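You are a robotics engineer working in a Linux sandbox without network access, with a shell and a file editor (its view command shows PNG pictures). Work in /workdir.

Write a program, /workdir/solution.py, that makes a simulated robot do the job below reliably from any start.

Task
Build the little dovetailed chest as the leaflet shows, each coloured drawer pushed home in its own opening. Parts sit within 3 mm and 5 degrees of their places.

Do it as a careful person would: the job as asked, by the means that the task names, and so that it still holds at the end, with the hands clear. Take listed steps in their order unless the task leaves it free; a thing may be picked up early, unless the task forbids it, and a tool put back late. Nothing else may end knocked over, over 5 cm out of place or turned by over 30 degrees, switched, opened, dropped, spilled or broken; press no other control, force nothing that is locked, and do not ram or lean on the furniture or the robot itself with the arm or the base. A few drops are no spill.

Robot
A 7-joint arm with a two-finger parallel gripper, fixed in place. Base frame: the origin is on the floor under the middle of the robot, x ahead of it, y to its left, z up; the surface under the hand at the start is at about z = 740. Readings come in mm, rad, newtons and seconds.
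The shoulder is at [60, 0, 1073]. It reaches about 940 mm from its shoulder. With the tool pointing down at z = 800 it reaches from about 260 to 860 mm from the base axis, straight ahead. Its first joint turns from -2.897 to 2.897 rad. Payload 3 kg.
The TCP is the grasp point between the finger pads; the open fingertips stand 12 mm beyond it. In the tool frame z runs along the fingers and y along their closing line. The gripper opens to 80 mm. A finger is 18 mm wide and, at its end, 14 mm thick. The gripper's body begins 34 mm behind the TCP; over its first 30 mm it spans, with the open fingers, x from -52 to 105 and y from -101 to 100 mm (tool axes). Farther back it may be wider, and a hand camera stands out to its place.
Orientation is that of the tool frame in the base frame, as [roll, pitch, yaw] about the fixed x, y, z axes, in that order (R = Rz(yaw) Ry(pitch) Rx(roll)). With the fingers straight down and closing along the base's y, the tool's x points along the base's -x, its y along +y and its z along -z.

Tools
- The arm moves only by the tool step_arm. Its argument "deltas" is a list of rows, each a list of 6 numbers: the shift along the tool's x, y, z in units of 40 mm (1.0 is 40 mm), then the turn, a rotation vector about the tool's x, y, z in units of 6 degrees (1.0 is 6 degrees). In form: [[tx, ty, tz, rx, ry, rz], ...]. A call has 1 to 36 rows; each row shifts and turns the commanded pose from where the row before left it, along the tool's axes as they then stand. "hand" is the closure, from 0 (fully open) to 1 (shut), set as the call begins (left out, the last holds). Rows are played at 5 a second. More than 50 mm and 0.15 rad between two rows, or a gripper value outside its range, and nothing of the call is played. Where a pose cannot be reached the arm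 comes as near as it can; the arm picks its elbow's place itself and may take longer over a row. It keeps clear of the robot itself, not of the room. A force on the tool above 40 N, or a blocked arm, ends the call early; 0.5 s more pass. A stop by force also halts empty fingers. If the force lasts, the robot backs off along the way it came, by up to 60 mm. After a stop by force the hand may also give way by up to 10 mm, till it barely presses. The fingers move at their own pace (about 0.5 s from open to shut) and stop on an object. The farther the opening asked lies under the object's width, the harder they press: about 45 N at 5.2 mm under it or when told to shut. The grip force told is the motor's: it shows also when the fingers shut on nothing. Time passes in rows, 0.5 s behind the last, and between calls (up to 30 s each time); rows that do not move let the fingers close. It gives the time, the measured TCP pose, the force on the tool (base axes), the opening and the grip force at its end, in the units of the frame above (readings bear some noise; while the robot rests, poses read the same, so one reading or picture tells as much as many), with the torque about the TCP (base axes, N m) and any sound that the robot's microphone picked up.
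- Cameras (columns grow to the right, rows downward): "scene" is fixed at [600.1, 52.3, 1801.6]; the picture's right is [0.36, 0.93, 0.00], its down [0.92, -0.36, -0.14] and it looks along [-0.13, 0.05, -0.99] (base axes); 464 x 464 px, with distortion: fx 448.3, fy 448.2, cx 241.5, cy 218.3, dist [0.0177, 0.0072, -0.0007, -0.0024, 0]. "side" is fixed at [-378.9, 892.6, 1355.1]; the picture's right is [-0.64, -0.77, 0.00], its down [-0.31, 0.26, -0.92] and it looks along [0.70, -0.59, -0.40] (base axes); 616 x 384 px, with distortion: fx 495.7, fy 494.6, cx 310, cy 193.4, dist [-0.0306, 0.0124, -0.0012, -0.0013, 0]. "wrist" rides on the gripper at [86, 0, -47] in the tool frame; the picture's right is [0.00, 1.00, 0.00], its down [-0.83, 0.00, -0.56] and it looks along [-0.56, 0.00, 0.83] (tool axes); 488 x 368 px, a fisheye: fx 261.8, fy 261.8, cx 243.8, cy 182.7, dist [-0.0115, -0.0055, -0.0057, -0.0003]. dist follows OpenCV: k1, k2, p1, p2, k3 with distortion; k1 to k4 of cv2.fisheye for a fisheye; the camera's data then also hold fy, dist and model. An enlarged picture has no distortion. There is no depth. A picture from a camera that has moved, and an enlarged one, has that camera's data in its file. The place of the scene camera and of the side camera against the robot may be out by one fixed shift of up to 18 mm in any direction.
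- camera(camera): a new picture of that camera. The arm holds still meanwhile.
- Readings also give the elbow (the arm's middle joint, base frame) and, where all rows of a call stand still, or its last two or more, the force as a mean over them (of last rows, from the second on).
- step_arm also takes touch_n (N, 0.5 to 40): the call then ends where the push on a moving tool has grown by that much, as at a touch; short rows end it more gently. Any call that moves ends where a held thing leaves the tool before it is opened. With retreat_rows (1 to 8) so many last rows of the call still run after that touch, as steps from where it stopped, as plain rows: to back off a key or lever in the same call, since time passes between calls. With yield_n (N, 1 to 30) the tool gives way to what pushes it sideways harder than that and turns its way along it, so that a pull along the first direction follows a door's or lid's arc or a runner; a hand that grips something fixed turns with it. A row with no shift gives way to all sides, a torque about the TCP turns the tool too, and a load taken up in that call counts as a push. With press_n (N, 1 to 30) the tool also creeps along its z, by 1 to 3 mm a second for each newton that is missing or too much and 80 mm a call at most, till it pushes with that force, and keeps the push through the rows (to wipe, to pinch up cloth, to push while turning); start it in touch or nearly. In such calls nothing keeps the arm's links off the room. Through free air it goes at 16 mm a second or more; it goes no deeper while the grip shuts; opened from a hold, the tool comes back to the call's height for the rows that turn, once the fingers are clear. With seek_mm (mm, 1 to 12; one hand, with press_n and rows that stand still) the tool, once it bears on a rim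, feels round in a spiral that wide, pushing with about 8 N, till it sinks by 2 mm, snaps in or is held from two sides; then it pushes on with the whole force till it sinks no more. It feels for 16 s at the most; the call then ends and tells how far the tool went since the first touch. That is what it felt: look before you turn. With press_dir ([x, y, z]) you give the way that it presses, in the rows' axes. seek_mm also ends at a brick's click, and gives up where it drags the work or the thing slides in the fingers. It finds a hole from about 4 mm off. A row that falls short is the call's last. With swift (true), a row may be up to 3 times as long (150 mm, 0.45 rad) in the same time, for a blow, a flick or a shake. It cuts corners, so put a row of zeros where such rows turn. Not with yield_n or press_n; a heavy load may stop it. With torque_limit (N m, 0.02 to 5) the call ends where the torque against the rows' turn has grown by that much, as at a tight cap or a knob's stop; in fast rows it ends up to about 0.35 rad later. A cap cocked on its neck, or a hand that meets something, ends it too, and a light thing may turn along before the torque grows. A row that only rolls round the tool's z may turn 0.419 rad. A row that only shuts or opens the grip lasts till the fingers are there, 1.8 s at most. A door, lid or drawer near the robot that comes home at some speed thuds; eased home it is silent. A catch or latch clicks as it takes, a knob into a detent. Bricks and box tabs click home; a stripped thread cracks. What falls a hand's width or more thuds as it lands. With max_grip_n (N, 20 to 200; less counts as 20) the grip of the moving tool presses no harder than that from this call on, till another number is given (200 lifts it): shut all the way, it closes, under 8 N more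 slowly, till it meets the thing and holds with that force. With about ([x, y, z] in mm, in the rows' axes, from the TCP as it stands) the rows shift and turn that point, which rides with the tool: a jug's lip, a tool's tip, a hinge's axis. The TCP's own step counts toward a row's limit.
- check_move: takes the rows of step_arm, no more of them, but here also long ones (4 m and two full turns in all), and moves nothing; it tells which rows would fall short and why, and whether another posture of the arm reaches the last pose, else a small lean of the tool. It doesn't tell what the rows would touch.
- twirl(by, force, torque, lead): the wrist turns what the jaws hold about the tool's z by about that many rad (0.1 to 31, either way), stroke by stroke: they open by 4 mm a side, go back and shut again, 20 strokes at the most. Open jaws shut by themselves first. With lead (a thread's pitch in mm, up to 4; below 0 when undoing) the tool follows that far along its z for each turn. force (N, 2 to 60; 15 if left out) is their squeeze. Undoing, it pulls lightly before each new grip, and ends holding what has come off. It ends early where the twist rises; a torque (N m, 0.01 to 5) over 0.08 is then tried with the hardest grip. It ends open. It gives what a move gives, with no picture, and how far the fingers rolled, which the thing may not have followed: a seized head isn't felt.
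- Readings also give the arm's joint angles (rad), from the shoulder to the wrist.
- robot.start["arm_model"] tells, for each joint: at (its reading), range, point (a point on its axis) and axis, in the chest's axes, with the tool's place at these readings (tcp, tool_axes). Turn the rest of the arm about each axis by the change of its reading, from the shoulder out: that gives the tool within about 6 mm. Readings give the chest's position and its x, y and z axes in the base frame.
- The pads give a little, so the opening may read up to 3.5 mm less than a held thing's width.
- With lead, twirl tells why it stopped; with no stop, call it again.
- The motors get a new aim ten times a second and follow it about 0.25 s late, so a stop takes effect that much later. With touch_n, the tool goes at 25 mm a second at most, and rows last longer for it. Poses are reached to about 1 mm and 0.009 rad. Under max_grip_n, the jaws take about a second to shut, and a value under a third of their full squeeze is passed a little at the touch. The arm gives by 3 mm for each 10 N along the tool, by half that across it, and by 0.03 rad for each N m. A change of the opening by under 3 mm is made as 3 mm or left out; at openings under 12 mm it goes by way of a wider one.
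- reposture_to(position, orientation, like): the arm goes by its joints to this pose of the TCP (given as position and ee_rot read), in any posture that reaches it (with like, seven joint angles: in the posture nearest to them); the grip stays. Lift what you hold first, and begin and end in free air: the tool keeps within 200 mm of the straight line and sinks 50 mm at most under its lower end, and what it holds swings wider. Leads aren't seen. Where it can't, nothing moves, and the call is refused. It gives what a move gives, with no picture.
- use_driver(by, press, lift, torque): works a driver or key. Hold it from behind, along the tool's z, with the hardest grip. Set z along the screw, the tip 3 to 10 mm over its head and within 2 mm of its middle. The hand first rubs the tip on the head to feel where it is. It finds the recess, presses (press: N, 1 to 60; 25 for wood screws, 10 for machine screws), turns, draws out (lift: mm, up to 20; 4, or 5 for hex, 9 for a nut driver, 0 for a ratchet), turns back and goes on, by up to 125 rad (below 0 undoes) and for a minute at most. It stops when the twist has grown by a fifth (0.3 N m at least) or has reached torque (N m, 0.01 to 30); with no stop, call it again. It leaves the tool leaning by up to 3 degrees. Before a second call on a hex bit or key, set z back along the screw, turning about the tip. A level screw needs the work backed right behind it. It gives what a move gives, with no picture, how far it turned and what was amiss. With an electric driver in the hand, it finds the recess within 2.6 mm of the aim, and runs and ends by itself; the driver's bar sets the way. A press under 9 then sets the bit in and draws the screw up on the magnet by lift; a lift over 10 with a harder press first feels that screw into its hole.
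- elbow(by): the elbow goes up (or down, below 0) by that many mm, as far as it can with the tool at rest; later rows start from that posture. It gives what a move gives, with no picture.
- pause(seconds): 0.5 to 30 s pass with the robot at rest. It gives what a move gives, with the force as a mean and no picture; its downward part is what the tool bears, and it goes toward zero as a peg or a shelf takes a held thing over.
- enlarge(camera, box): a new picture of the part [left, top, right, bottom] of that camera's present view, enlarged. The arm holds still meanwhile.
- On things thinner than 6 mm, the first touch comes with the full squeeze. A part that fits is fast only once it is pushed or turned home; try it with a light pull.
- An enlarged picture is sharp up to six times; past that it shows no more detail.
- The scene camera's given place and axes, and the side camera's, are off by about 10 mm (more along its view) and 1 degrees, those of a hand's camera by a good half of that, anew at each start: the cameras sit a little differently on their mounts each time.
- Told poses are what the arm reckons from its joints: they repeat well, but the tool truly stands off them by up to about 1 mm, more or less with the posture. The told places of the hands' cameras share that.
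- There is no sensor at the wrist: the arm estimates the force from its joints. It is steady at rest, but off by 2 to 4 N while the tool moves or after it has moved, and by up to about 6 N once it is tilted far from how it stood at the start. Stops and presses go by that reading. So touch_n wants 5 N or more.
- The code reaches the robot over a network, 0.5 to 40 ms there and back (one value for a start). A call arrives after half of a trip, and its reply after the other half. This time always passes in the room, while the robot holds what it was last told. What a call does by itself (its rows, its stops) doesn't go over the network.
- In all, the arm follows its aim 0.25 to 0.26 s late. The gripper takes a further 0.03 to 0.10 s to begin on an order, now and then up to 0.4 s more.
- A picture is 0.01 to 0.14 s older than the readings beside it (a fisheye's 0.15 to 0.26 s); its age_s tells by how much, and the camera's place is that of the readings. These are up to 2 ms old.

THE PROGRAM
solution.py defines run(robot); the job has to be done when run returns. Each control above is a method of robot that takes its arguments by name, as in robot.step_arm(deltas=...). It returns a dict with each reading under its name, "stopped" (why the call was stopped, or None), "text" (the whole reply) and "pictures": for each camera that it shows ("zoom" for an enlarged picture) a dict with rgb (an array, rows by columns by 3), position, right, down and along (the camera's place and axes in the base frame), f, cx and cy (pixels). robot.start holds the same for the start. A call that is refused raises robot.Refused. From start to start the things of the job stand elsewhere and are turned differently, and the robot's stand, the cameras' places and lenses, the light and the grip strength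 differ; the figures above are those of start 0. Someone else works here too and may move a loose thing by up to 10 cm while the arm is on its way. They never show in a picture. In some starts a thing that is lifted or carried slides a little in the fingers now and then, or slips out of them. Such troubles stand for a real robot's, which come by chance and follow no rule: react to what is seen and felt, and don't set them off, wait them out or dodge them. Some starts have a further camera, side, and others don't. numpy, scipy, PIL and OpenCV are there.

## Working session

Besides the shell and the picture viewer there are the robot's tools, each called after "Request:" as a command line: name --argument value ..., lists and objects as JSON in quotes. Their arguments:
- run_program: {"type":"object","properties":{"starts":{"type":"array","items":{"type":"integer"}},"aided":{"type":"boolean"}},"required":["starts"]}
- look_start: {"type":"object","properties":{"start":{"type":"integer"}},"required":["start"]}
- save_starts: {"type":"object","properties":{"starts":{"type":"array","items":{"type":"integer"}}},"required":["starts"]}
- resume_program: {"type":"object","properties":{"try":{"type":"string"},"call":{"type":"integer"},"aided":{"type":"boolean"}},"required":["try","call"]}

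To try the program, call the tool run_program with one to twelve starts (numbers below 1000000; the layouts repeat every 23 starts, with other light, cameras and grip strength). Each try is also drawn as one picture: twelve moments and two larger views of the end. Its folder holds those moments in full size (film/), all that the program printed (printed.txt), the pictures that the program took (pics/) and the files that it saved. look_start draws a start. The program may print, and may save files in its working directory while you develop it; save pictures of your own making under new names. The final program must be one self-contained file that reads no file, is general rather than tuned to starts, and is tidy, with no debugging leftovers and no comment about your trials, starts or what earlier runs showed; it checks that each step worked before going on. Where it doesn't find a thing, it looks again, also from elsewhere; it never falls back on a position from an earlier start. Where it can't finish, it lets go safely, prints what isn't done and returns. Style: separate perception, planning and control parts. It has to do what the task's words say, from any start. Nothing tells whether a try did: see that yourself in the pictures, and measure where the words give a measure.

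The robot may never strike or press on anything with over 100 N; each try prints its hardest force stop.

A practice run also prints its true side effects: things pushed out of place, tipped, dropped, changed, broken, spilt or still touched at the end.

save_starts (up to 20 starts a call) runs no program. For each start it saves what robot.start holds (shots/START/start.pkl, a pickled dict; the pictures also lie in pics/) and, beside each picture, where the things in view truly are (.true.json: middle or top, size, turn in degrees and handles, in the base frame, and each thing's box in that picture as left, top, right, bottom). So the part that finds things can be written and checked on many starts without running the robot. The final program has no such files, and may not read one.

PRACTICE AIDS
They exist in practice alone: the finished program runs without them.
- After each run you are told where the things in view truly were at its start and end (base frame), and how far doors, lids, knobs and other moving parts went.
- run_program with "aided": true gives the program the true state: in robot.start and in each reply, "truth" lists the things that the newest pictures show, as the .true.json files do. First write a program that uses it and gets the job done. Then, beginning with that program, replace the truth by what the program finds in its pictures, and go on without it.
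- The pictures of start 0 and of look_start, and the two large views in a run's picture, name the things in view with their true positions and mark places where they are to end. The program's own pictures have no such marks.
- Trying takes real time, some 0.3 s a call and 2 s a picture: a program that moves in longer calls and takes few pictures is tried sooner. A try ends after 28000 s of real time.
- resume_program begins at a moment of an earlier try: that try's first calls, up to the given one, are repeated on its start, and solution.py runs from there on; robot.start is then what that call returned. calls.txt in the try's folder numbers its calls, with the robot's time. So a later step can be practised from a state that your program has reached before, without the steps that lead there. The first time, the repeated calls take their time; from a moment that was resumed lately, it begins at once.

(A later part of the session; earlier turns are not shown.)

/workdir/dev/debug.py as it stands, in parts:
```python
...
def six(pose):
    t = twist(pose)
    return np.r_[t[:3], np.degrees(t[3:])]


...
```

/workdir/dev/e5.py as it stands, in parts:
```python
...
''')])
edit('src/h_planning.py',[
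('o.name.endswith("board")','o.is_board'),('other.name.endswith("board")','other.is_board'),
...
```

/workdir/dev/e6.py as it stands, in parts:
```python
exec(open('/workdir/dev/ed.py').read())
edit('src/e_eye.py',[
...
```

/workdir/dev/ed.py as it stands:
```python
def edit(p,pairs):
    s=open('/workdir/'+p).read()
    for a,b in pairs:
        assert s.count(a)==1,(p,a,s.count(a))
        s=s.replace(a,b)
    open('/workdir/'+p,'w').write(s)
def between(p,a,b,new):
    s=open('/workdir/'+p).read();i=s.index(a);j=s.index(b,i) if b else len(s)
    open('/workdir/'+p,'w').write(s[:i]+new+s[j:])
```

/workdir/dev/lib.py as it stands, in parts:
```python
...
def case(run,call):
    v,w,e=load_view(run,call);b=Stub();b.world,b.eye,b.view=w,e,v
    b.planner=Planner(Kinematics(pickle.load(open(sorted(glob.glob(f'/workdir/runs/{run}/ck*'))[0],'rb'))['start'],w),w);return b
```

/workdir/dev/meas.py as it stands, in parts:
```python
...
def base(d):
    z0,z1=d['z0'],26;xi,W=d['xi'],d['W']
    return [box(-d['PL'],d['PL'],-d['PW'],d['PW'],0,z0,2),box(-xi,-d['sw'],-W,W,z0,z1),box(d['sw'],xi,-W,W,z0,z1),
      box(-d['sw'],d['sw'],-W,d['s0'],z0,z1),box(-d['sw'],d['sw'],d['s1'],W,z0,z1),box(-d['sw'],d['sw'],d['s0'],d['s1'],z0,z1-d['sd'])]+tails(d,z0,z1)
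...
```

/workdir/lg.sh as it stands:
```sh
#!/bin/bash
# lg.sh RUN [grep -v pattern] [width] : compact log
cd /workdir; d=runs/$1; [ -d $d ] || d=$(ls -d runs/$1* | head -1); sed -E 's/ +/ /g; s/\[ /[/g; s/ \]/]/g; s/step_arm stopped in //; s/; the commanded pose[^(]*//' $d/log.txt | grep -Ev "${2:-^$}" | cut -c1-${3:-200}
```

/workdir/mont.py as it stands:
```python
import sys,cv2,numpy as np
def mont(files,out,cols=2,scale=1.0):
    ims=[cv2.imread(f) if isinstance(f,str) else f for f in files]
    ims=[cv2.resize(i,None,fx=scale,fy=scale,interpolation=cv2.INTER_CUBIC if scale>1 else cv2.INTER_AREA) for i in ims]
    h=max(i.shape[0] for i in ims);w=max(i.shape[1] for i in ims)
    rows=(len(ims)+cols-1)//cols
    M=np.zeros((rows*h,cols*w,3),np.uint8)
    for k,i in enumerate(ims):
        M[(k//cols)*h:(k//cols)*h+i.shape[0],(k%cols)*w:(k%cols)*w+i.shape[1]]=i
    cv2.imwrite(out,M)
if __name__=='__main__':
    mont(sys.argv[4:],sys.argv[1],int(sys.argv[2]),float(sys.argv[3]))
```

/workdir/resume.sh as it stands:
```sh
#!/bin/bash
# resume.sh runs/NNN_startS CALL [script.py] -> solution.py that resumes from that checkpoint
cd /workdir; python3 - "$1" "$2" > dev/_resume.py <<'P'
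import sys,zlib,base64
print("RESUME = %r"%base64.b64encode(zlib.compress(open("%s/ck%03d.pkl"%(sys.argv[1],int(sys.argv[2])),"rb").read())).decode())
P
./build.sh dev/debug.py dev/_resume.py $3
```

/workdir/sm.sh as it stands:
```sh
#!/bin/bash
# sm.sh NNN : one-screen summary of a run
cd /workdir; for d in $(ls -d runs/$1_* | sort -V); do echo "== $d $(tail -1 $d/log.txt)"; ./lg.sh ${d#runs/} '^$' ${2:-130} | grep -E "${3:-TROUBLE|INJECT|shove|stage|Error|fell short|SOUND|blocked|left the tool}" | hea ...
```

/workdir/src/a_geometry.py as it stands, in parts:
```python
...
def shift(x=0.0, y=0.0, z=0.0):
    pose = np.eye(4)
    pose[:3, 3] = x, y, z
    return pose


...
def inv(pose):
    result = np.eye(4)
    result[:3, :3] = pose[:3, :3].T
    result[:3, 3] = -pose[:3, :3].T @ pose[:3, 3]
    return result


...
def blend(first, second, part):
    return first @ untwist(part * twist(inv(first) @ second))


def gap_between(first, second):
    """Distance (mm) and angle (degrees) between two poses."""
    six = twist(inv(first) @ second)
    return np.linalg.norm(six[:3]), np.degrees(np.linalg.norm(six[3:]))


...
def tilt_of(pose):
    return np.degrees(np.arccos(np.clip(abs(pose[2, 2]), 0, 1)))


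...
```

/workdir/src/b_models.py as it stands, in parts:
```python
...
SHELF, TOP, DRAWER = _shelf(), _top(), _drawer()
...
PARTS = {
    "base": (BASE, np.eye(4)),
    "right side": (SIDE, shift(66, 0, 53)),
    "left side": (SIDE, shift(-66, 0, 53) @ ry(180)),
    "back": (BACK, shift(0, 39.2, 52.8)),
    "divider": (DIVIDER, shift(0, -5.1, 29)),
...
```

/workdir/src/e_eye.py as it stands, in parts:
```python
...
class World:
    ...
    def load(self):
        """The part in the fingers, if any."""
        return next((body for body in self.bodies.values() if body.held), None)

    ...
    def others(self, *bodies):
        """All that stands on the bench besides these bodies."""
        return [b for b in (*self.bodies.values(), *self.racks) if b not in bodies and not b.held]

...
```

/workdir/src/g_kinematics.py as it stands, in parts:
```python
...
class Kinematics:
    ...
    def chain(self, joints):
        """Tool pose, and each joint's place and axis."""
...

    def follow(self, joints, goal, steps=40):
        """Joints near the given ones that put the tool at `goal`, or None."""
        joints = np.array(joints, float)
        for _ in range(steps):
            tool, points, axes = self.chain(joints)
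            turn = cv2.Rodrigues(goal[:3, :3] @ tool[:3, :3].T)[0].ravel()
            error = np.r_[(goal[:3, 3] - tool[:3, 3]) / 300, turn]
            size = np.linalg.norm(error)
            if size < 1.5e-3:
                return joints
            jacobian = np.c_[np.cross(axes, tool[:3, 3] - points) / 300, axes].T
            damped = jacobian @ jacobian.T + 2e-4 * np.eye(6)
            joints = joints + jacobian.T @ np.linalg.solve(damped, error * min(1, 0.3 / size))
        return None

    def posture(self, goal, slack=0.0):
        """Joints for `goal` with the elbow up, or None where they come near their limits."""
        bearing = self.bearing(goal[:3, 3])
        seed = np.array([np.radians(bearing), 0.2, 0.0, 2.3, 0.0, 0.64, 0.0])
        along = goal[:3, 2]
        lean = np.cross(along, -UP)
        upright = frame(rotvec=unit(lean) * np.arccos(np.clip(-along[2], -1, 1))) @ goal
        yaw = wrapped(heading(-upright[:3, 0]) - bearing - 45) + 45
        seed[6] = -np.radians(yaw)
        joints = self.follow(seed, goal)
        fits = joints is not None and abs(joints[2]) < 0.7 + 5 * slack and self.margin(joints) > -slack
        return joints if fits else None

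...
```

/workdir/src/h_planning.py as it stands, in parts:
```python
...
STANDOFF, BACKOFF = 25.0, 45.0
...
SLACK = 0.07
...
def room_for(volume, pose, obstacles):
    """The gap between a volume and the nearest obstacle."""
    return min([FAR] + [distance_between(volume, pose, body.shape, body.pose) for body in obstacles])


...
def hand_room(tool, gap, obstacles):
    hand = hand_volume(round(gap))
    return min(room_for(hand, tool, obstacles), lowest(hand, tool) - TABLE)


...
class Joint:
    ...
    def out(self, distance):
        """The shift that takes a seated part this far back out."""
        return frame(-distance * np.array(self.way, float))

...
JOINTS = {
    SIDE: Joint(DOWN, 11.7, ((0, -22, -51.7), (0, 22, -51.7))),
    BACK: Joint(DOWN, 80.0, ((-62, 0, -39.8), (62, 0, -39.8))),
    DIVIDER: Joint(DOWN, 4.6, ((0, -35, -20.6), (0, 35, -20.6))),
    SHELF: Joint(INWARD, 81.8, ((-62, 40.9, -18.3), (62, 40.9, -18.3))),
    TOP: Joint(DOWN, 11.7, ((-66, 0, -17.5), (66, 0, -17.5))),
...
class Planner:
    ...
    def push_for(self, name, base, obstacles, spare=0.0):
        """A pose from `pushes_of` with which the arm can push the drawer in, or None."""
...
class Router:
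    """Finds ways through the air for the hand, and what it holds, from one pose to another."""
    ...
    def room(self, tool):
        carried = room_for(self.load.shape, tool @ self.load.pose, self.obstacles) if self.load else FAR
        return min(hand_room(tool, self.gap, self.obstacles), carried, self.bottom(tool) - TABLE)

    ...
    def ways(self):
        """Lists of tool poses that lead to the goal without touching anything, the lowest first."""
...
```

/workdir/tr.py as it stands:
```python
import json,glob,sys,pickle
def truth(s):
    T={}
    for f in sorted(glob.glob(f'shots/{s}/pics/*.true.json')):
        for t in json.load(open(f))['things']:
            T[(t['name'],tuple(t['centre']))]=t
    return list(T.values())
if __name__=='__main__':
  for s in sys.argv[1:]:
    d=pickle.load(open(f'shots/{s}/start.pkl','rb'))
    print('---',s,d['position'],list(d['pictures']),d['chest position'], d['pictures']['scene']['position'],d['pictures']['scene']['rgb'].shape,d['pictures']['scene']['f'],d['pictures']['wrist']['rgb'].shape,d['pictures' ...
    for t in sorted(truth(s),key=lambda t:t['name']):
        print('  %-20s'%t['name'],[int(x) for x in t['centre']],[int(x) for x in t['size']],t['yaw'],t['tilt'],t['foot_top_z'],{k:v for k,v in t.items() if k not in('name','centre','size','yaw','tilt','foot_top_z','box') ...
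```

Request:
run_program --starts '[70014,80039,80007,80006,80029,80038,80019,80022,80003,80027,80008,80021]'

```text
start 70014: the program ran to its end; ended at 783 s after 463 calls; force stops 0; side effects: none; picture: runs/062_start70014/film.png
truly, at the start (base frame, mm): chest base middle [271.0, 528.0, 753.0], turned -109.0 degrees; chest side middle [53.0, 853.0, 803.0], turned 139.0 degrees; chest side middle [101.0, 811.0, 803.0], turned -41.0 degrees; chest back panel middle [29.0, 751.0, 791.0], turned -41.0 degrees; chest divider middle [62.0, 606.0, 772.0], turned -41.0 degrees; chest shelf middle [-96.0, 736.0, 772.0], turned 1.0 degrees; chest top middle [195.0, 768.0, 768.0], turned 51.0 degrees; red brad drawer middle [586.0, 364.0, 769.0], turned -60.0 degrees; yellow brad drawer middle [331.0, 256.0, 765.0], turned -11.0 degrees; blue brad drawer middle [396.0, 189.0, 765.0], turned -56.0 degrees; green brad drawer middle [411.0, 460.0, 766.0], turned -122.0 degrees
truly, at the end (base frame, mm): chest base middle [238.0, 464.0, 753.0], turned 146.0 degrees; chest side middle [292.0, 427.0, 806.0], turned -34.0 degrees; chest side middle [183.0, 500.0, 806.0], turned 146.0 degrees; chest back panel middle [216.0, 431.0, 806.0], turned -34.0 degrees; chest divider middle [241.0, 469.0, 782.0], turned -34.0 degrees; chest shelf middle [240.0, 467.0, 824.0], turned -34.0 degrees; chest top middle [237.0, 464.0, 864.0], turned 146.0 degrees; red brad drawer middle [270.0, 456.0, 784.0], turned 146.0 degrees; yellow brad drawer middle [218.0, 491.0, 784.0], turned 146.0 degrees; blue brad drawer middle [270.0, 456.0, 827.0], turned 146.0 degrees; green brad drawer middle [218.0, 490.0, 827.0], turned 146.0 degrees; carcase board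 middle [65.0, 723.0, 751.0], turned -41.0 degrees; chest leaflet middle [546.0, 695.0, 873.0], turned -37.0 degrees; drawer board middle [462.0, 344.0, 745.0], turned -45.0 degrees

start 80039: the program ran to its end; ended at 712 s after 467 calls; force stops 0; side effects: none; picture: runs/062_start80039/film.png
truly, at the start (base frame, mm): chest base middle [302.0, 538.0, 753.0], turned 73.0 degrees; chest side middle [14.0, 822.0, 803.0], turned 143.0 degrees; chest side middle [65.0, 784.0, 803.0], turned -37.0 degrees; chest back panel middle [-3.0, 719.0, 791.0], turned -37.0 degrees; chest divider middle [39.0, 577.0, 772.0], turned -37.0 degrees; chest shelf middle [-79.0, 638.0, 772.0], turned 152.0 degrees; chest top middle [189.0, 741.0, 768.0], turned 57.0 degrees; red brad drawer middle [601.0, 309.0, 765.0], turned -45.0 degrees; yellow brad drawer middle [346.0, 319.0, 769.0], turned 43.0 degrees; blue brad drawer middle [419.0, 239.0, 769.0], turned -48.0 degrees; green brad drawer middle [454.0, 421.0, 769.0], turned 6.0 degrees; carcase board middle [34.0, 694.0, 751.0], turned -37.0 degrees
truly, at the end (base frame, mm): chest base middle [243.0, 510.0, 753.0], turned 104.0 degrees; chest side middle [259.0, 446.0, 806.0], turned -77.0 degrees; chest side middle [228.0, 574.0, 806.0], turned 104.0 degrees; chest back panel middle [205.0, 500.0, 806.0], turned -76.0 degrees; chest divider middle [248.0, 511.0, 782.0], turned -77.0 degrees; chest shelf middle [248.0, 511.0, 824.0], turned 103.0 degrees; chest top middle [243.0, 510.0, 864.0], turned 104.0 degrees; red brad drawer middle [262.0, 482.0, 784.0], turned 103.0 degrees; yellow brad drawer middle [247.0, 544.0, 784.0], turned 104.0 degrees; blue brad drawer middle [262.0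, 482.0, 827.0], turned 103.0 degrees; green brad drawer middle [247.0, 543.0, 827.0], turned 104.0 degrees; chest leaflet middle [448.0, 781.0, 873.0], turned -49.0 degrees; drawer board middle [433.0, 322.0, 745.0], turned -48.0 degrees; carcase board middle [34.0, 694.0, 751.0], turned -37.0 degrees

start 80007: the program ran to its end; ended at 991 s after 559 calls; force stops 0; side effects: none; picture: runs/062_start80007/film.png
truly, at the start (base frame, mm): chest base middle [374.0, 571.0, 753.0], turned -69.0 degrees; chest side middle [108.0, 846.0, 803.0], turned 134.0 degrees; chest side middle [153.0, 800.0, 803.0], turned -46.0 degrees; chest back panel middle [76.0, 747.0, 791.0], turned -46.0 degrees; chest divider middle [97.0, 599.0, 772.0], turned -46.0 degrees; chest shelf middle [-9.0, 693.0, 772.0], turned -45.0 degrees; chest top middle [200.0, 709.0, 768.0], turned 44.0 degrees; red brad drawer middle [578.0, 307.0, 769.0], turned 68.0 degrees; yellow brad drawer middle [406.0, 345.0, 769.0], turned -80.0 degrees; blue brad drawer middle [487.0, 214.0, 769.0], turned -152.0 degrees; green brad drawer middle [522.0, 484.0, 769.0], turned 62.0 degrees
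truly, at the end (base frame, mm): chest base middle [348.0, 599.0, 753.0], turned -99.0 degrees; chest side middle [358.0, 664.0, 806.0], turned 81.0 degrees; chest side middle [338.0, 533.0, 806.0], turned -99.0 degrees; chest back panel middle [387.0, 592.0, 806.0], turned 81.0 degrees; chest divider middle [343.0, 600.0, 782.0], turned 81.0 degrees; chest shelf middle [344.0, 600.0, 824.0], turned 81.0 degrees; chest top middle [348.0, 599.0, 863.0], turned -99.0 degrees; red brad drawer middle [341.0, 632.0, 784.0], turned -99.0 degrees; yellow brad drawer middle [332.0, 570.0, 784.0], turned -99.0 degrees; blue brad drawer middle [341.0, 632.0, 827.0], turned -99.0 degrees; green brad drawer middle [332.0, 570.0, 827.0], turned -99.0 degrees; carcase board middle [109.0, 716.0, 751.0], turned -46.0 degrees; chest leaflet middle [591.0, 684.0, 873.0], turned -38.0 degrees; drawer board middle [520.0, 340.0, 745.0], turned -33.0 degrees

start 80006: the program ran to its end; ended at 836 s after 498 calls; force stops 0; side effects: none; picture: runs/062_start80006/film.png
truly, at the start (base frame, mm): chest base middle [422.0, 607.0, 753.0], turned -96.0 degrees; chest side middle [171.0, 849.0, 803.0], turned 138.0 degrees; chest side middle [219.0, 806.0, 803.0], turned -42.0 degrees; chest back panel middle [147.0, 748.0, 791.0], turned -42.0 degrees; chest divider middle [178.0, 602.0, 772.0], turned -42.0 degrees; chest shelf middle [67.0, 661.0, 772.0], turned -45.0 degrees; chest top middle [272.0, 719.0, 768.0], turned 48.0 degrees; red brad drawer middle [667.0, 374.0, 769.0], turned -10.0 degrees; yellow brad drawer middle [477.0, 308.0, 769.0], turned 163.0 degrees; blue brad drawer middle [612.0, 257.0, 769.0], turned -69.0 degrees; green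 brad drawer middle [569.0, 516.0, 767.0], turned 31.0 degrees; drawer board middle [546.0, 355.0, 745.0], turned -33.0 degrees; carcase board middle [182.0, 719.0, 751.0], turned -42.0 degrees
truly, at the end (base frame, mm): chest base middle [420.0, 608.0, 753.0], turned -110.0 degrees; chest side middle [443.0, 669.0, 806.0], turned 70.0 degrees; chest side middle [397.0, 545.0, 806.0], turned -110.0 degrees; chest back panel middle [457.0, 594.0, 806.0], turned 70.0 degrees; chest divider middle [415.0, 609.0, 782.0], turned 69.0 degrees; chest shelf middle [416.0, 609.0, 824.0], turned 70.0 degrees; chest top middle [420.0, 608.0, 864.0], turned -111.0 degrees; red brad drawer middle [420.0, 641.0, 784.0], turned -111.0 degrees; yellow brad drawer middle [398.0, 582.0, 784.0], turned -110.0 degrees; blue brad drawer middle [420.0, 641.0, 827.0], turned -110.0 degrees; green brad drawer middle [398.0, 582.0, 827.0], turned -110.0 degrees; carcase board middle [182.0, 719.0, 751.0], turned -42.0 degrees; chest leaflet middle [566.0, 830.0, 873.0], turned -44.0 degrees; drawer board middle [546.0, 355.0, 745.0], turned -33.0 degrees

start 80029: the program ran to its end; ended at 840 s after 494 calls; force stops 0; side effects: none; picture: runs/062_start80029/film.png
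truly, at the start (base frame, mm): chest base middle [422.0, 607.0, 753.0], turned -96.0 degrees; chest side middle [171.0, 849.0, 803.0], turned 138.0 degrees; chest side middle [219.0, 806.0, 803.0], turned -42.0 degrees; chest back panel middle [147.0, 748.0, 791.0], turned -42.0 degrees; chest divider middle [178.0, 602.0, 772.0], turned -42.0 degrees; chest shelf middle [67.0, 661.0, 772.0], turned -45.0 degrees; chest top middle [272.0, 719.0, 768.0], turned 48.0 degrees; red brad drawer middle [667.0, 374.0, 769.0], turned -10.0 degrees; yellow brad drawer middle [477.0, 308.0, 769.0], turned 163.0 degrees; blue brad drawer middle [612.0, 257.0, 769.0], turned -69.0 degrees; green brad drawer middle [569.0, 516.0, 767.0], turned 31.0 degrees; drawer board middle [546.0, 355.0, 745.0], turned -33.0 degrees; carcase board middle [182.0, 719.0, 751.0], turned -42.0 degrees
truly, at the end (base frame, mm): chest base middle [423.0, 605.0, 753.0], turned -109.0 degrees; chest side middle [446.0, 667.0, 806.0], turned 71.0 degrees; chest side middle [402.0, 542.0, 806.0], turned -109.0 degrees; chest back panel middle [461.0, 592.0, 806.0], turned 71.0 degrees; chest divider middle [419.0, 606.0, 782.0], turned 70.0 degrees; chest shelf middle [419.0, 607.0, 824.0], turned 70.0 degrees; chest top middle [424.0, 605.0, 863.0], turned -109.0 degrees; red brad drawer middle [423.0, 638.0, 784.0], turned -109.0 degrees; yellow brad drawer middle [402.0, 578.0, 784.0], turned -109.0 degrees; blue brad drawer middle [423.0, 639.0, 827.0], turned -109.0 degrees; green brad drawer middle [402.0, 578.0, 827.0], turned -109.0 degrees; carcase board middle [182.0, 719.0, 751.0], turned -42.0 degrees; chest leaflet middle [566.0, 830.0, 873.0], turned -44.0 degrees; drawer board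 middle [546.0, 355.0, 745.0], turned -33.0 degrees

start 80038: the program ran to its end; ended at 726 s after 466 calls; force stops 0; side effects: none; picture: runs/062_start80038/film.png
truly, at the start (base frame, mm): chest base middle [326.0, 575.0, 753.0], turned -141.0 degrees; chest side middle [60.0, 829.0, 803.0], turned 147.0 degrees; chest side middle [113.0, 794.0, 803.0], turned -33.0 degrees; chest back panel middle [50.0, 725.0, 791.0], turned -33.0 degrees; chest divider middle [102.0, 586.0, 772.0], turned -33.0 degrees; chest shelf middle [-21.0, 659.0, 772.0], turned -174.0 degrees; chest top middle [206.0, 708.0, 768.0], turned 139.0 degrees; red brad drawer middle [568.0, 418.0, 769.0], turned 136.0 degrees; yellow brad drawer middle [296.0, 299.0, 765.0], turned 48.0 degrees; blue brad drawer middle [466.0, 324.0, 769.0], turned 148.0 degrees; green brad drawer middle [441.0, 440.0, 769.0], turned 163.0 degrees; drawer board middle [472.0, 337.0, 745.0], turned -44.0 degrees; carcase board middle [89.0, 702.0, 751.0], turned -33.0 degrees; chest leaflet middle [497.0, 793.0, 873.0], turned -45.0 degrees
truly, at the end (base frame, mm): chest base middle [261.0, 481.0, 753.0], turned 129.0 degrees; chest side middle [303.0, 430.0, 806.0], turned -51.0 degrees; chest side middle [219.0, 532.0, 806.0], turned 129.0 degrees; chest back panel middle [231.0, 456.0, 806.0], turned -51.0 degrees; chest divider middle [265.0, 484.0, 782.0], turned -51.0 degrees; chest shelf middle [265.0, 484.0, 824.0], turned -51.0 degrees; chest top middle [261.0, 481.0, 863.0], turned 129.0 degrees; red brad drawer middle [290.0, 464.0, 784.0], turned 129.0 degrees; yellow brad drawer middle [250.0, 513.0, 784.0], turned 129.0 degrees; blue brad drawer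 middle [290.0, 464.0, 827.0], turned 129.0 degrees; green brad drawer middle [250.0, 513.0, 827.0], turned 129.0 degrees; drawer board middle [472.0, 337.0, 745.0], turned -44.0 degrees; carcase board middle [89.0, 702.0, 751.0], turned -33.0 degrees; chest leaflet middle [497.0, 793.0, 873.0], turned -45.0 degrees

start 80019: the program ran to its end; ended at 762 s after 483 calls; force stops 0; side effects: none; picture: runs/062_start80019/film.png
truly, at the start (base frame, mm): chest base middle [271.0, 528.0, 753.0], turned -109.0 degrees; chest side middle [53.0, 853.0, 803.0], turned 139.0 degrees; chest side middle [101.0, 811.0, 803.0], turned -41.0 degrees; chest back panel middle [29.0, 751.0, 791.0], turned -41.0 degrees; chest divider middle [62.0, 606.0, 772.0], turned -41.0 degrees; chest shelf middle [-96.0, 736.0, 772.0], turned 1.0 degrees; chest top middle [195.0, 768.0, 768.0], turned 51.0 degrees; red brad drawer middle [586.0, 364.0, 769.0], turned -60.0 degrees; yellow brad drawer middle [331.0, 256.0, 765.0], turned -11.0 degrees; blue brad drawer middle [396.0, 189.0, 765.0], turned -56.0 degrees; green brad drawer middle [411.0, 460.0, 766.0], turned -122.0 degrees; drawer board middle [462.0, 344.0, 745.0], turned -45.0 degrees
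truly, at the end (base frame, mm): chest base middle [237.0, 463.0, 753.0], turned 146.0 degrees; chest side middle [292.0, 426.0, 806.0], turned -34.0 degrees; chest side middle [182.0, 500.0, 806.0], turned 146.0 degrees; chest back panel middle [216.0, 430.0, 806.0], turned -34.0 degrees; chest divider middle [240.0, 468.0, 782.0], turned -34.0 degrees; chest shelf middle [239.0, 467.0, 824.0], turned -34.0 degrees; chest top middle [237.0, 463.0, 863.0], turned 146.0 degrees; red brad drawer middle [270.0, 455.0, 784.0], turned 146.0 degrees; yellow brad drawer middle [217.0, 490.0, 784.0], turned 146.0 degrees; blue brad drawer middle [270.0, 455.0, 827.0], turned 146.0 degrees; green brad drawer middle [217.0, 490.0, 827.0], turned 146.0 degrees; carcase board middle [65.0, 723.0, 751.0], turned -41.0 degrees; chest leaflet middle [546.0, 695.0, 873.0], turned -37.0 degrees; drawer board middle [462.0, 344.0, 745.0], turned -45.0 degrees

start 80022: the program ran to its end; ended at 1041 s after 605 calls; force stops 0; side effects: none; picture: runs/062_start80022/film.png
truly, at the start (base frame, mm): chest base middle [417.0, 553.0, 753.0], turned -48.0 degrees; chest side middle [216.0, 840.0, 803.0], turned 118.0 degrees; chest side middle [247.0, 783.0, 803.0], turned -62.0 degrees; chest back panel middle [158.0, 753.0, 791.0], turned -62.0 degrees; chest divider middle [138.0, 605.0, 772.0], turned -62.0 degrees; chest shelf middle [81.0, 711.0, 772.0], turned -62.0 degrees; chest top middle [267.0, 683.0, 768.0], turned 28.0 degrees; red brad drawer middle [623.0, 345.0, 769.0], turned -164.0 degrees; yellow brad drawer middle [381.0, 282.0, 766.0], turned -153.0 degrees; blue brad drawer middle [515.0, 167.0, 767.0], turned -69.0 degrees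; green brad drawer middle [510.0, 442.0, 769.0], turned -18.0 degrees; carcase board middle [182.0, 714.0, 751.0], turned -62.0 degrees; drawer board middle [532.0, 344.0, 745.0], turned -45.0 degrees
truly, at the end (base frame, mm): chest base middle [447.0, 583.0, 753.0], turned -77.0 degrees; chest side middle [433.0, 648.0, 806.0], turned 103.0 degrees; chest side middle [462.0, 519.0, 806.0], turned -77.0 degrees; chest back panel middle [486.0, 591.0, 806.0], turned 103.0 degrees; chest divider middle [442.0, 582.0, 782.0], turned 103.0 degrees; chest shelf middle [443.0, 582.0, 824.0], turned 103.0 degrees; chest top middle [447.0, 583.0, 863.0], turned -77.0 degrees; red brad drawer middle [429.0, 611.0, 784.0], turned -77.0 degrees; yellow brad drawer middle [393.0, 538.0, 783.0], turned -77.0 degrees; blue brad drawer middle [515.0, 167.0, 767.0], turned -69.0 degrees; green brad drawer middle [510.0, 442.0, 769.0], turned -18.0 degrees
<run_path>.Trouble: the arm finds no way

start 80003: the program ran to its end; ended at 716 s after 461 calls; force stops 0; side effects: none; picture: runs/062_start80003/film.png
truly, at the start (base frame, mm): chest base middle [375.0, 512.0, 753.0], turned 74.0 degrees; chest side middle [222.0, 833.0, 803.0], turned 122.0 degrees; chest side middle [256.0, 778.0, 803.0], turned -58.0 degrees; chest back panel middle [171.0, 742.0, 791.0], turned -58.0 degrees; chest divider middle [160.0, 594.0, 772.0], turned -58.0 degrees; chest shelf middle [96.0, 695.0, 772.0], turned -58.0 degrees; chest top middle [330.0, 688.0, 768.0], turned 46.0 degrees; red brad drawer middle [702.0, 351.0, 769.0], turned -80.0 degrees; yellow brad drawer middle [466.0, 297.0, 769.0], turned 174.0 degrees; blue brad drawer middle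 [560.0, 162.0, 769.0], turned 136.0 degrees; green brad drawer middle [618.0, 463.0, 766.0], turned 135.0 degrees; drawer board middle [589.0, 291.0, 745.0], turned -42.0 degrees
truly, at the end (base frame, mm): chest base middle [347.0, 511.0, 753.0], turned 60.0 degrees; chest side middle [314.0, 454.0, 806.0], turned -120.0 degrees; chest side middle [380.0, 569.0, 806.0], turned 60.0 degrees; chest back panel middle [313.0, 531.0, 806.0], turned -120.0 degrees; chest divider middle [352.0, 509.0, 782.0], turned -120.0 degrees; chest shelf middle [351.0, 509.0, 824.0], turned -120.0 degrees; chest top middle [347.0, 512.0, 863.0], turned 60.0 degrees; red brad drawer middle [341.0, 478.0, 784.0], turned 60.0 degrees; yellow brad drawer middle [373.0, 534.0, 784.0], turned 60.0 degrees; blue brad drawer middle [341.0, 479.0, 827.0], turned 60.0 degrees; green brad drawer middle [373.0, 533.0, 827.0], turned 60.0 degrees; chest leaflet middle [588.0, 778.0, 873.0], turned -44.0 degrees; drawer board middle [589.0, 291.0, 745.0], turned -42.0 degrees; carcase board middle [196.0, 705.0, 751.0], turned -58.0 degrees

start 80027: the program ran to its end; ended at 752 s after 486 calls; force stops 0; side effects: none; picture: runs/062_start80027/film.png
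truly, at the start (base frame, mm): chest base middle [590.0, -219.0, 753.0], turned -27.0 degrees; chest side middle [866.0, 52.0, 803.0], turned 40.0 degrees; chest side middle [817.0, 11.0, 803.0], turned -140.0 degrees; chest back panel middle [769.0, 90.0, 791.0], turned -140.0 degrees; chest divider middle [620.0, 79.0, 772.0], turned -140.0 degrees; chest shelf middle [748.0, 219.0, 772.0], turned 24.0 degrees; chest top middle [746.0, -93.0, 768.0], turned 119.0 degrees; red brad drawer middle [367.0, -451.0, 769.0], turned 172.0 degrees; yellow brad drawer middle [264.0, -193.0, 766.0], turned 126.0 degrees; blue brad drawer middle [210.0, -360.0, 766.0], turned 14.0 degrees; green brad drawer middle [428.0, -330.0, 769.0], turned -135.0 degrees; drawer board middle [344.0, -320.0, 745.0], turned -135.0 degrees; chest leaflet middle [796.0, -342.0, 873.0], turned -138.0 degrees; carcase board middle [736.0, 60.0, 751.0], turned -140.0 degrees
truly, at the end (base frame, mm): chest base middle [560.0, -132.0, 753.0], turned 2.0 degrees; chest side middle [493.0, -133.0, 806.0], turned -179.0 degrees; chest side middle [626.0, -130.0, 806.0], turned 1.0 degrees; chest back panel middle [559.0, -92.0, 806.0], turned -179.0 degrees; chest divider middle [560.0, -136.0, 782.0], turned -178.0 degrees; chest shelf middle [559.0, -136.0, 824.0], turned 1.0 degrees; chest top middle [560.0, -131.0, 864.0], turned 2.0 degrees; red brad drawer middle [529.0, -144.0, 784.0], turned 2.0 degrees; yellow brad drawer middle [592.0, -142.0, 784.0], turned 1.0 degrees; blue brad drawer middle [528.0, -144.0, 827.0], turned 1.0 degrees; green brad drawer middle [590.0, -142.0, 827.0], turned 2.0 degrees; chest leaflet middle [796.0, -342.0, 873.0], turned -138.0 degrees; drawer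 board middle [344.0, -320.0, 745.0], turned -135.0 degrees; carcase board middle [736.0, 60.0, 751.0], turned -140.0 degrees

start 80008: the program ran to its end; ended at 879 s after 527 calls; force stops 0; side effects: none; picture: runs/062_start80008/film.png
truly, at the start (base frame, mm): chest base middle [568.0, 257.0, 753.0], turned 17.0 degrees; chest side middle [588.0, 605.0, 803.0], turned 72.0 degrees; chest side middle [568.0, 544.0, 803.0], turned -108.0 degrees; chest back panel middle [485.0, 587.0, 791.0], turned -108.0 degrees; chest divider middle [364.0, 501.0, 772.0], turned -108.0 degrees; chest shelf middle [409.0, 682.0, 772.0], turned -44.0 degrees; chest top middle [509.0, 461.0, 768.0], turned -18.0 degrees; red brad drawer middle [527.0, -26.0, 769.0], turned -86.0 degrees; yellow brad drawer middle [364.0, 108.0, 769.0], turned 163.0 degrees; blue brad drawer middle [318.0, -52.0, 767.0], turned 167.0 degrees; green brad drawer middle [552.0, 93.0, 769.0], turned -74.0 degrees; drawer board middle [458.0, 21.0, 745.0], turned -86.0 degrees
truly, at the end (base frame, mm): chest base middle [570.0, 255.0, 753.0], turned -118.0 degrees; chest side middle [601.0, 314.0, 806.0], turned 62.0 degrees; chest side middle [540.0, 196.0, 806.0], turned -117.0 degrees; chest back panel middle [605.0, 237.0, 806.0], turned 62.0 degrees; chest divider middle [566.0, 258.0, 782.0], turned 62.0 degrees; chest shelf middle [566.0, 258.0, 824.0], turned 62.0 degrees; chest top middle [570.0, 255.0, 864.0], turned 62.0 degrees; red brad drawer middle [575.0, 288.0, 784.0], turned -118.0 degrees; yellow brad drawer middle [546.0, 233.0, 784.0], turned -118.0 degrees; blue brad drawer middle [575.0, 289.0, 827.0], turned -118.0 degrees; green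 brad drawer middle [546.0, 233.0, 827.0], turned -118.0 degrees; drawer board middle [458.0, 21.0, 745.0], turned -86.0 degrees; chest leaflet middle [804.0, 323.0, 873.0], turned -87.0 degrees; carcase board middle [473.0, 544.0, 751.0], turned -108.0 degrees

start 80021: the program ran to its end; ended at 726 s after 467 calls; force stops 0; side effects: none; picture: runs/062_start80021/film.png
truly, at the start (base frame, mm): chest base middle [291.0, 436.0, 753.0], turned 39.0 degrees; chest side middle [56.0, 795.0, 803.0], turned 141.0 degrees; chest side middle [106.0, 754.0, 803.0], turned -39.0 degrees; chest back panel middle [36.0, 693.0, 791.0], turned -39.0 degrees; chest divider middle [73.0, 548.0, 772.0], turned -39.0 degrees; chest shelf middle [-61.0, 633.0, 772.0], turned -90.0 degrees; chest top middle [219.0, 692.0, 768.0], turned -145.0 degrees; red brad drawer middle [599.0, 282.0, 766.0], turned -172.0 degrees; yellow brad drawer middle [360.0, 268.0, 769.0], turned 104.0 degrees; blue brad drawer middle [506.0, 161.0, 769.0], turned -25.0 degrees; green brad drawer middle [465.0, 409.0, 769.0], turned -157.0 degrees; carcase board middle [72.0, 666.0, 751.0], turned -39.0 degrees
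truly, at the end (base frame, mm): chest base middle [292.0, 437.0, 753.0], turned 144.0 degrees; chest side middle [345.0, 398.0, 806.0], turned -36.0 degrees; chest side middle [238.0, 476.0, 806.0], turned 144.0 degrees; chest back panel middle [268.0, 406.0, 806.0], turned -36.0 degrees; chest divider middle [295.0, 441.0, 782.0], turned -36.0 degrees; chest shelf middle [295.0, 441.0, 824.0], turned -36.0 degrees; chest top middle [292.0, 437.0, 863.0], turned -36.0 degrees; red brad drawer middle [324.0, 428.0, 784.0], turned 144.0 degrees; yellow brad drawer middle [273.0, 465.0, 784.0], turned 144.0 degrees; blue brad drawer middle [324.0, 428.0, 827.0], turned 144.0 degrees; green brad drawer middle [273.0, 465.0, 827.0], turned 144.0 degrees; chest leaflet middle [541.0, 676.0, 873.0], turned -48.0 degrees; drawer board middle [470.0, 292.0, 745.0], turned -25.0 degrees; carcase board middle [72.0, 666.0, 751.0], turned -39.0 degrees
```

```bash
cd /workdir && ./sm.sh $(ls runs | tail -1 | cut -c1-3) 150 | head -90
```

```text
== runs/062_start70014 [463 783s] cpu 214.66 MB 240
[318 557s] stage yellow 56 [0. 0. 8.] 10.61 [333.1 606.39 758. 0. 0. 86.2]
== runs/062_start80003 [461 716s] cpu 208.63 MB 244
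[311 481s] stage yellow 56 [0. -23. 11.] 18.04 [464.67 426.17 758. 0. 0. 60.01]
== runs/062_start80006 [498 836s] cpu 214.21 MB 241
[322 554s] stage yellow 56 [0. -23. 11.] 11.85 [229.69 698.67 769. 0. 0. -20.87]
== runs/062_start80007 [559 991s] cpu 295.17 MB 237
[132 259s] STOPPED row 5: the held thing left the tool(0.30 -1.70 0.40)
[132 259s] TROUBLE the part has slipped out of the fingers
[165 388s] stage back 79.60 [-45. 14.54 -0.] 31.27 [401.82 523.33 801.67 82.53 48.92 -60.9]
[186 435s] stage back 6 [-48. 0. 25.] 35.53 [238.87 534.06 779.8 0. 0. -38.68]
[207 477s] stage back 6 [-48. 0. 25.] 29.02 [178.87 564.06 779.8 0. 0. 51.32]
== runs/062_start80008 [527 879s] cpu 238.37 MB 242
[331 545s] stage yellow 56 [0. -23. 11.] 11.76 [420.03 336.77 758. 0. 0. -88.31]
[355 588s] fell short True (52.45 29.50) [0.34 0.39 0.35 2.44 -1.34 0.32 1.92]
[357 595s] fell short True (349.88 118.83) [0.73 -0.19 0.05 2.1 0.01 1.22 -0.79]
[359 598s] fell short True (349.87 118.73) [0.73 -0.19 0.05 2.1 0.01 1.22 -0.79]
[361 601s] TROUBLE the arm finds no way
[422 709s] stage blue 4 [-26. 9. 11.] 36.54 [419.35 334.25 758. 0. 0. -87.45]
== runs/062_start80019 [483 762s] cpu 211.32 MB 241
[328 538s] stage yellow 56 [0. 0. 8.] 10.41 [330.56 606.13 758. 0. 0. 86.35]
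== runs/062_start80021 [467 726s] cpu 196.12 MB 251
[266 420s] stage red 56 [0. -23. 11.] 10.79 [362.29 574.69 758. 0. 0. 83.7]
[417 653s] fell short True (194.71 59.67) [1.82 0.97 -1.07 2.02 1.13 0.93 1.26]
== runs/062_start80022 [605 1041s] cpu 321.74 MB 268
[131 273s] stage back 6 [0. 0. 26.] 0.16 [280.55 545.31 779.8 -0. -0. -107.04]
[288 514s] stage red 56 [0. 0. 8.] 0.25 [281.31 544.96 758. 0. 0. -77.08]
[354 605s] stage yellow 56 [0. -23. 11.] 18.27 [281.57 545.53 758. 0. 0. -77.19]
[362 619s] STOPPED row 8: the held thing left the tool(0.20 -0.90 -1.00)
[362 619s] TROUBLE the part has slipped out of the fingers
[409 715s] fell short True (62.13 14.49) [1.87 0.66 -0.74 2.13 0.44 0.35 0.64]
[411 720s] fell short True (363.44 96.28) [1.06 -0.19 -0. 2.1 0. 1.23 -0.78]
[413 724s] fell short True (363.45 96.28) [1.06 -0.19 -0. 2.1 0. 1.23 -0.78]
[415 727s] TROUBLE the arm finds no way
[428 745s] fell short True (157.08 22.94) [1.07 0.41 0.02 1.92 -0.22 0.71 1.01]
[430 751s] fell short True (362.45 97.54) [1.07 -0.18 0. 2.1 0.01 1.23 -0.79]
[432 755s] fell short True (362.32 97.44) [1.07 -0.18 0. 2.1 0.01 1.23 -0.79]
[434 758s] TROUBLE the arm finds no way
[447 778s] fell short True (157.26 22.91) [1.07 0.41 0.02 1.92 -0.22 0.71 1.02]
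== runs/062_start80027 [486 752s] cpu 220.77 MB 242
[330 512s] stage yellow 56 [0. 7. 6.] 31.47 [563.63 -271.52 758. 0. 0. 1.63]
== runs/062_start80029 [494 840s] cpu 230.91 MB 241
[330 568s] stage yellow 56 [0. 0. 8.] 0.16 [232.72 692.84 769. 0. 0. -19.86]
== runs/062_start80038 [466 726s] cpu 217.95 MB 235
[307 522s] stage yellow 56 [0. 0. 8.] 16.05 [393.55 589.05 758. 0. 0. 159.22]
== runs/062_start80039 [467 712s] cpu 231.58 MB 238
```

```bash
cd /workdir && awk -F'[[ ]' '$2>=354 && $2<=450' runs/062_start80022/log.txt | grep -v "line up\|gone\|slide?" | cut -c1-150; echo; awk -F'[[ ]' '$2>=340 && $2<=385' runs/062_start80008/log.txt | grep -v "line up\|gone\|slide?" | cut -c1-150;  echo; awk -F'[[ ]' '$2>=405 && $2<=422' runs/062_start80021/log.txt | grep -v "line up\|gone\|slide?" | cut -c1-150
```

```text
[354 605s] locate yellow (0.79 0.75) [ 380.77  282.17  765.72   14.04    8.5  -151.84]
[354 605s]   paint (0.37 0.80 0.37 0.37)
[354 605s] stage yellow 56 [  0. -23.  11.] 18.27 [281.57 545.53 758.     0.     0.   -77.19]
[357 611s] hover yellow 0.72 (0.07 0.04)
[360 615s] grip yellow 55.90 [ 0.1 -0.4 -0.1]
[362 619s] STOPPED step_arm stopped in row 8: the held thing left the tool; the commanded pose is now the measured one (0.20 -0.90 -1.00)
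[362 619s] TROUBLE the part has slipped out of the fingers
[362 619s] checkpoint 8
[370 632s] check chest 0.75 [447.27 583.32 753.24  -0.05  -0.04 -77.18]
[376 649s] candidates yellow ((0.73 0.72) (0.28 0.27) (0.63 0.63) (0.09 0.09))
[378 668s] locate yellow (0.72) [334.54 429.91 757.93   0.2   -0.17 -35.74]
[380 674s] locate yellow (0.72 0.77) [334.59 430.34 757.88   0.15  -0.01 -35.82]
[380 674s]   paint (0.35 0.75 0.35 0.35)
[382 677s] locate yellow (0.83) [335.14 430.71 757.44  -0.     0.38 -35.67]
[382 677s]   paint (0.32 0.69 0.32 0.33)
[382 677s] grasp yellow 0.00 [  0. -23.  11.] 18.00
[385 681s] hover yellow 0.81 (0.23 0.36)
[388 685s] grip yellow 55.90 [ 0.9 -0.2 -0.6]
[392 691s] watch 0.59 0.66 [447.07 583.26 753.21 -77.15] [-0.4   0.02 -0.96 -0.1   0.37  0.15]
[397 696s] watch 0.60 0.68 [447.23 583.4  753.32 -76.96] [-0.41  0.   -0.97 -0.1   0.38  0.11]
[399 702s] probe (0 0) 0.62 [ 0.    8.94 -0.22 -0.03  9.05 -0.17] [ 0.28  0.76 -0.8 ]
[401 702s] watch 0.54 0.72 [447.04 583.44 753.25 -76.85] [-0.35  0.   -0.98 -0.09  0.47  0.04]
[401 702s] entered [6.52 6.66]
[401 702s] slide 23.41 [ 0.8 -0.1 -0.8]
[404 707s] watch 0.55 0.79 [447.78 584.   753.31 -75.83] [-0.31 -0.   -0.96 -0.14  0.53 -0.04]
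[404 707s] slide 0.48 [-0.6 -0.8 -1.3]
[408 712s] follow chest 0.63 0.77
[408 712s] watch 0.77 0 [447.72 583.83 753.1  -76.37] 
[408 712s] inspect yellow [  0.02 -52.83  -0.45   1.48   0.07  -0.52]
[409 715s] fell short True (62.13 14.49) [ 1.87  0.66 -0.74  2.13  0.44  0.35  0.64]
[411 720s] fell short True (363.44 96.28) [ 1.06 -0.19 -0.    2.1   0.    1.23 -0.78]
[413 724s] fell short True (363.45 96.28) [ 1.06 -0.19 -0.    2.1   0.    1.23 -0.78]
[415 727s] TROUBLE the arm finds no way
[415 727s] checkpoint 9
[423 738s] check chest 0.74 [447.37 583.67 753.28   0.01  -0.09 -76.58]
[423 738s]   follow part red 0.52 0.58 [ 1.04 -0.6   1.01 -0.1   0.2  -0.91]
[427 744s] watch 0.78 0 [447.36 583.17 753.27 -76.83] 
[427 744s] inspect yellow [  0.14 -51.8   -0.52   1.7    0.06   0.02]
[428 745s] fell short True (157.08 22.94) [ 1.07  0.41  0.02  1.92 -0.22  0.71  1.01]
[430 751s] fell short True (362.45 97.54) [ 1.07 -0.18  0.    2.1   0.01  1.23 -0.79]
[432 755s] fell short True (362.32 97.44) [ 1.07 -0.18  0.    2.1   0.01  1.23 -0.79]
[434 758s] TROUBLE the arm finds no way
[434 758s] checkpoint 9
[442 770s] check chest 0.75 [447.46 583.46 753.3   -0.01  -0.09 -76.79]
[442 770s]   follow part red 0.56 0.61 [ 1.6  -0.56  0.04 -2.05 -4.03 -3.42]
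[446 775s] watch 0.78 0 [447.5  583.47 753.24 -76.54] 
[446 775s] inspect yellow [ -0.01 -52.02  -0.61   1.73   0.06  -0.25]
[447 778s] fell short True (157.26 22.91) [ 1.07  0.41  0.02  1.92 -0.22  0.71  1.02]
[449 784s] fell short True (363.04 96.99) [ 1.05 -0.19  0.01  2.1   0.    1.23 -0.79]

[340 565s] set down [-0.22  0.01  0.16 -0.43  0.   -0.12]
[343 569s] landed [ 1.5 -0.1  7. ] [ 0.04 -0.3   0.32 -0.13 -0.05  0.24]
[348 576s] locate yellow (0.75) [419.41 337.49 757.02   0.3    0.04 -88.73]
[348 576s]   paint (0.32 0.68 0.32 0.32)
[348 576s] grasp yellow 0.00 [  0. -23.  11.] 18.00
[351 583s] hover yellow 0.75 (0.91 0.17)
[354 587s] grip yellow 56.10 [-1.2 -2.   2.8]
[355 588s] fell short True (52.45 29.50) [ 0.34  0.39  0.35  2.44 -1.34  0.32  1.92]
[357 595s] fell short True (349.88 118.83) [ 0.73 -0.19  0.05  2.1   0.01  1.22 -0.79]
[359 598s] fell short True (349.87 118.73) [ 0.73 -0.19  0.05  2.1   0.01  1.22 -0.79]
[361 601s] TROUBLE the arm finds no way
[361 601s] checkpoint 8
[365 610s] set down [-0.2  -0.11 -0.25 -0.12  0.49 -0.09]
[368 614s] landed [ 2.5 -0.5  5.4] [ 0.15 -0.3  -0.31 -0.28 -0.07  0.06]
[375 624s] check chest 0.76 [ 569.56  256.24  753.      0.      0.02 -118.37]
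[377 629s] locate yellow (0.80) [389.75 336.41 757.1    0.26   0.06 -88.5 ]
[377 629s]   paint (0.31 0.66 0.31 0.31)
[377 629s] grasp yellow 0.00 [  0. -23.  11.] 18.00
[380 634s] hover yellow 0.77 (0.50 0.09)
[383 638s] grip yellow 56.10 [-1.1 -0.6  4. ]

[407 633s] watch 0.79 0 [291.34 436.69 753.02 143.83] 
[407 633s] inspect blue [ 0.16  0.29 -0.01  0.37 -0.    0.2 ]
[407 633s] checkpoint 10
[409 637s] locate green (0.84) [ 464.8   408.79  768.51   -0.23   -0.14 -156.58]
[409 637s]   paint (0.34 0.36 0.34 0.74)
[409 637s] grasp green 1.00 [0. 0. 8.] 0.00
[413 648s] hover green 0.88 (0.39 0.12)
[416 652s] grip green 56.00 [ 0.1 -1.1  0.3]
[417 653s] fell short True (194.71 59.67) [ 1.82  0.97 -1.07  2.02  1.13  0.93  1.26]
```

```bash
cd /workdir && cat > /tmp/a.py <<'E'
exec(open('dev/lib.py').read())
def why(self, way, clearance):
    ends = np.array([self.start[:2, 3], self.goal[:2, 3]])
    joints, margin = self.joints, min(0.0, self.arm.margin(self.joints)) - SLACK
    for n,(before, after) in enumerate(zip([self.start] + way, way)):
        count = 2 + int(gap_between(before, after)[0] / 45)
        for pose in (blend(before, after, (k + 1) / count) for k in range(count)):
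            need = min(clearance, (self.room_at_ends + 0.25 * np.linalg.norm(ends - pose[:2, 3], axis=1)).min())
            joints = self.arm.follow(joints, pose)
            if joints is None or self.arm.margin(joints) < margin or self.room(pose) < need:
                print('  fail',n,len(way),pose[:3,3],joints,joints is not None and round(self.arm.margin(joints),2),'room',round(self.room(pose),1),round(need,1),[(o.name) for o in self.obstacles if hand_room(pose,self.gap,[o])<need or (self.load and room_for(self.load.shape,pose@self.load.pose,[o])<need)]);return False
    return True
Router.is_clear=why
b=case('062_start80022',427); w=b.world;P=b.planner;body=w['yellow'];base=w['base'].pose;seat=PARTS['yellow'][1]
tool=P.push_for('yellow',base,w.others(*w.chest)); goal=base@shift(0,body.local[1,3]-seat[1,3]-10,0)@tool
j=np.array([1.06,-0.19,0,2.1,0,1.23,-0.78]);R=Router(P.arm,w,0,P.arm.chain(j)[0],j,goal)
print(six(tool),tilt_of(tool),goal[:3,3],P.arm.posture(goal,SLACK),R.room_at_ends); print(next(R.ways(),None) is not None)
b=case('062_start80008',365); w=b.world;P=b.planner;body=w.load;base=w['base'].pose;J=JOINTS[DRAWER]
goal=base@J.out(J.depth+STANDOFF)@seat@inv(body.pose)
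j=np.array([0.73,-0.19,0.05,2.1,0,1.22,-0.79]);R=Router(P.arm,w,56,P.arm.chain(j)[0],j,goal)
print(goal[:3,3],P.arm.posture(goal,SLACK),R.room_at_ends); print(next(R.ways(),None) is not None)
E
python3 /tmp/a.py | cut -c1-170 | awk 'NR<=6 || (NR>=16 && NR<=24) || NR>33'
```

```text
[  31.5   -73.68   34.16 -108.54  108.54   32.15] 33.00000000000001 [322.38 521.51 787.34] [ 1.73  0.67 -0.63  2.17 -0.93  0.14  1.94] [6.   5.56]
  fail 19 20 [322.38 521.51 814.51] [ 1.21  0.5  -0.09  2.15 -1.31  0.42  2.11] -0.11 room 16.0 5.6 []
  fail 18 19 [322.38 521.51 818.31] [ 1.14  0.49 -0.02  2.15 -1.32  0.44  2.11] -0.11 room 18.2 5.6 []
  fail 18 19 [322.38 521.51 822.46] [ 1.08  0.48  0.05  2.16 -1.34  0.47  2.1 ] -0.11 room 20.8 5.6 []
  fail 17 18 [322.38 521.51 825.57] [ 1.03  0.47  0.1   2.16 -1.35  0.49  2.1 ] -0.11 room 22.5 5.6 []
  fail 23 24 [322.38 521.51 814.51] [ 1.04  0.5   0.09  2.15 -1.38  0.48  2.13] -0.13 room 16.0 5.6 []
  fail 21 22 [322.38 521.51 822.46] [ 0.93  0.49  0.2   2.15 -1.4   0.53  2.12] -0.13 room 20.8 5.6 []
  fail 21 22 [322.38 521.51 825.57] [ 0.89  0.48  0.25  2.15 -1.41  0.55  2.12] -0.12 room 22.5 5.6 []
False
[430.26 295.51 794.93] [ 1.    0.37 -0.32  2.48 -0.74  0.26  1.91] [6. 6.]
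  fail 19 20 [430.26 295.51 794.93] [ 0.56  0.36  0.09  2.44 -1.01  0.38  2.09] -0.1 room 16.6 6.0 []
  fail 18 19 [430.26 295.51 794.93] [ 0.5   0.37  0.15  2.44 -1.04  0.39  2.11] -0.11 room 16.6 6.0 []
  fail 18 19 [430.26 295.51 794.93] [ 0.46  0.37  0.19  2.43 -1.06  0.4   2.12] -0.13 room 16.6 6.0 []
  fail 18 19 [430.26 295.51 794.93] [ 0.43  0.37  0.21  2.43 -1.07  0.41  2.13] -0.13 room 16.6 6.0 []
  fail 20 21 [430.26 295.51 794.93] [ 0.6   0.36  0.05  2.44 -0.99  0.36  2.08] -0.08 room 16.6 6.0 []
  fail 19 20 [430.26 295.51 794.93] [ 0.5   0.36  0.15  2.44 -1.04  0.39  2.11] -0.11 room 16.6 6.0 []
  fail 18 19 [430.26 295.51 794.93] [ 0.48  0.37  0.17  2.43 -1.05  0.4   2.12] -0.12 room 16.6 6.0 []
False
```

```bash
cd /workdir && python3 - <<'E'
exec(open('dev/ed.py').read())
edit('src/g_kinematics.py',[
('''    def follow(self, joints, goal, steps=40):
        """Joints near the given ones that put the tool at `goal`, or None."""
        joints = np.array(joints, float)
        for _ in range(steps):
''','''    def follow(self, joints, goal, free=True):
        """Joints near the given ones that put the tool at `goal`, or None; only the free ones turn."""
        joints = np.array(joints, float)
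        for _ in range(40):
'''),
('''axes].T
            damped''','''axes].T * free
            damped'''),
('''    def posture(self, goal, slack=0.0):''','''    def follow_within_stops(self, joints, goal):
        """As `follow`, but like the arm itself it swings the elbow aside where a joint meets its stop."""
        joints = self.follow(joints, goal)
        if joints is None:
            return None
        stopped = np.clip(joints, self.low + 0.1, self.high - 0.05)
        return self.follow(stopped, goal, free=stopped == joints)

    def posture(self, goal, slack=0.0):'''),
])
edit('src/h_planning.py',[
('''                joints = self.arm.follow(joints, pose)
                if joints is None or self.arm.margin(joints) < margin''','''                joints = self.arm.follow_within_stops(joints, pose)
                if joints is None or self.arm.margin(joints) < margin''')])
E
grep -n "follow(" src/*.py | grep -v "def " | cut -c1-140; sed -i 's/joints = self.arm.follow(joints, pose)/joints = self.arm.follow_within_stops(joints, pose)/; s/    return True$/    print(joints); return True/' /tmp/a.py; python3 /tmp/a.py | cut -c1-170 | head; ./resume.sh runs/062_start80022 415
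```

```text
src/g_kinematics.py:70:        joints = self.follow(joints, goal)
src/g_kinematics.py:74:        return self.follow(stopped, goal, free=stopped == joints)
src/g_kinematics.py:85:        joints = self.follow(seed, goal)
src/h_planning.py:361:            joints = self.arm.follow(joints, pose)
src/h_planning.py:368:            joints = None if joints is None else self.arm.follow(joints, tool)
src/h_planning.py:666:            moved_joints = self.arm.follow(joints, higher)
[  31.5   -73.68   34.16 -108.54  108.54   32.15] 33.00000000000001 [322.38 521.51 787.34] [ 1.73  0.67 -0.63  2.17 -0.93  0.14  1.94] [6.   5.56]
[ 1.65  0.64 -0.55  2.16 -1.05  0.19  2.03]
True
[430.26 295.51 794.93] [ 1.    0.37 -0.32  2.48 -0.74  0.26  1.91] [6. 6.]
[ 0.75  0.36 -0.1   2.45 -0.91  0.32  2.03]
[ 1.02  0.37 -0.34  2.48 -0.73  0.26  1.9 ]
True
```

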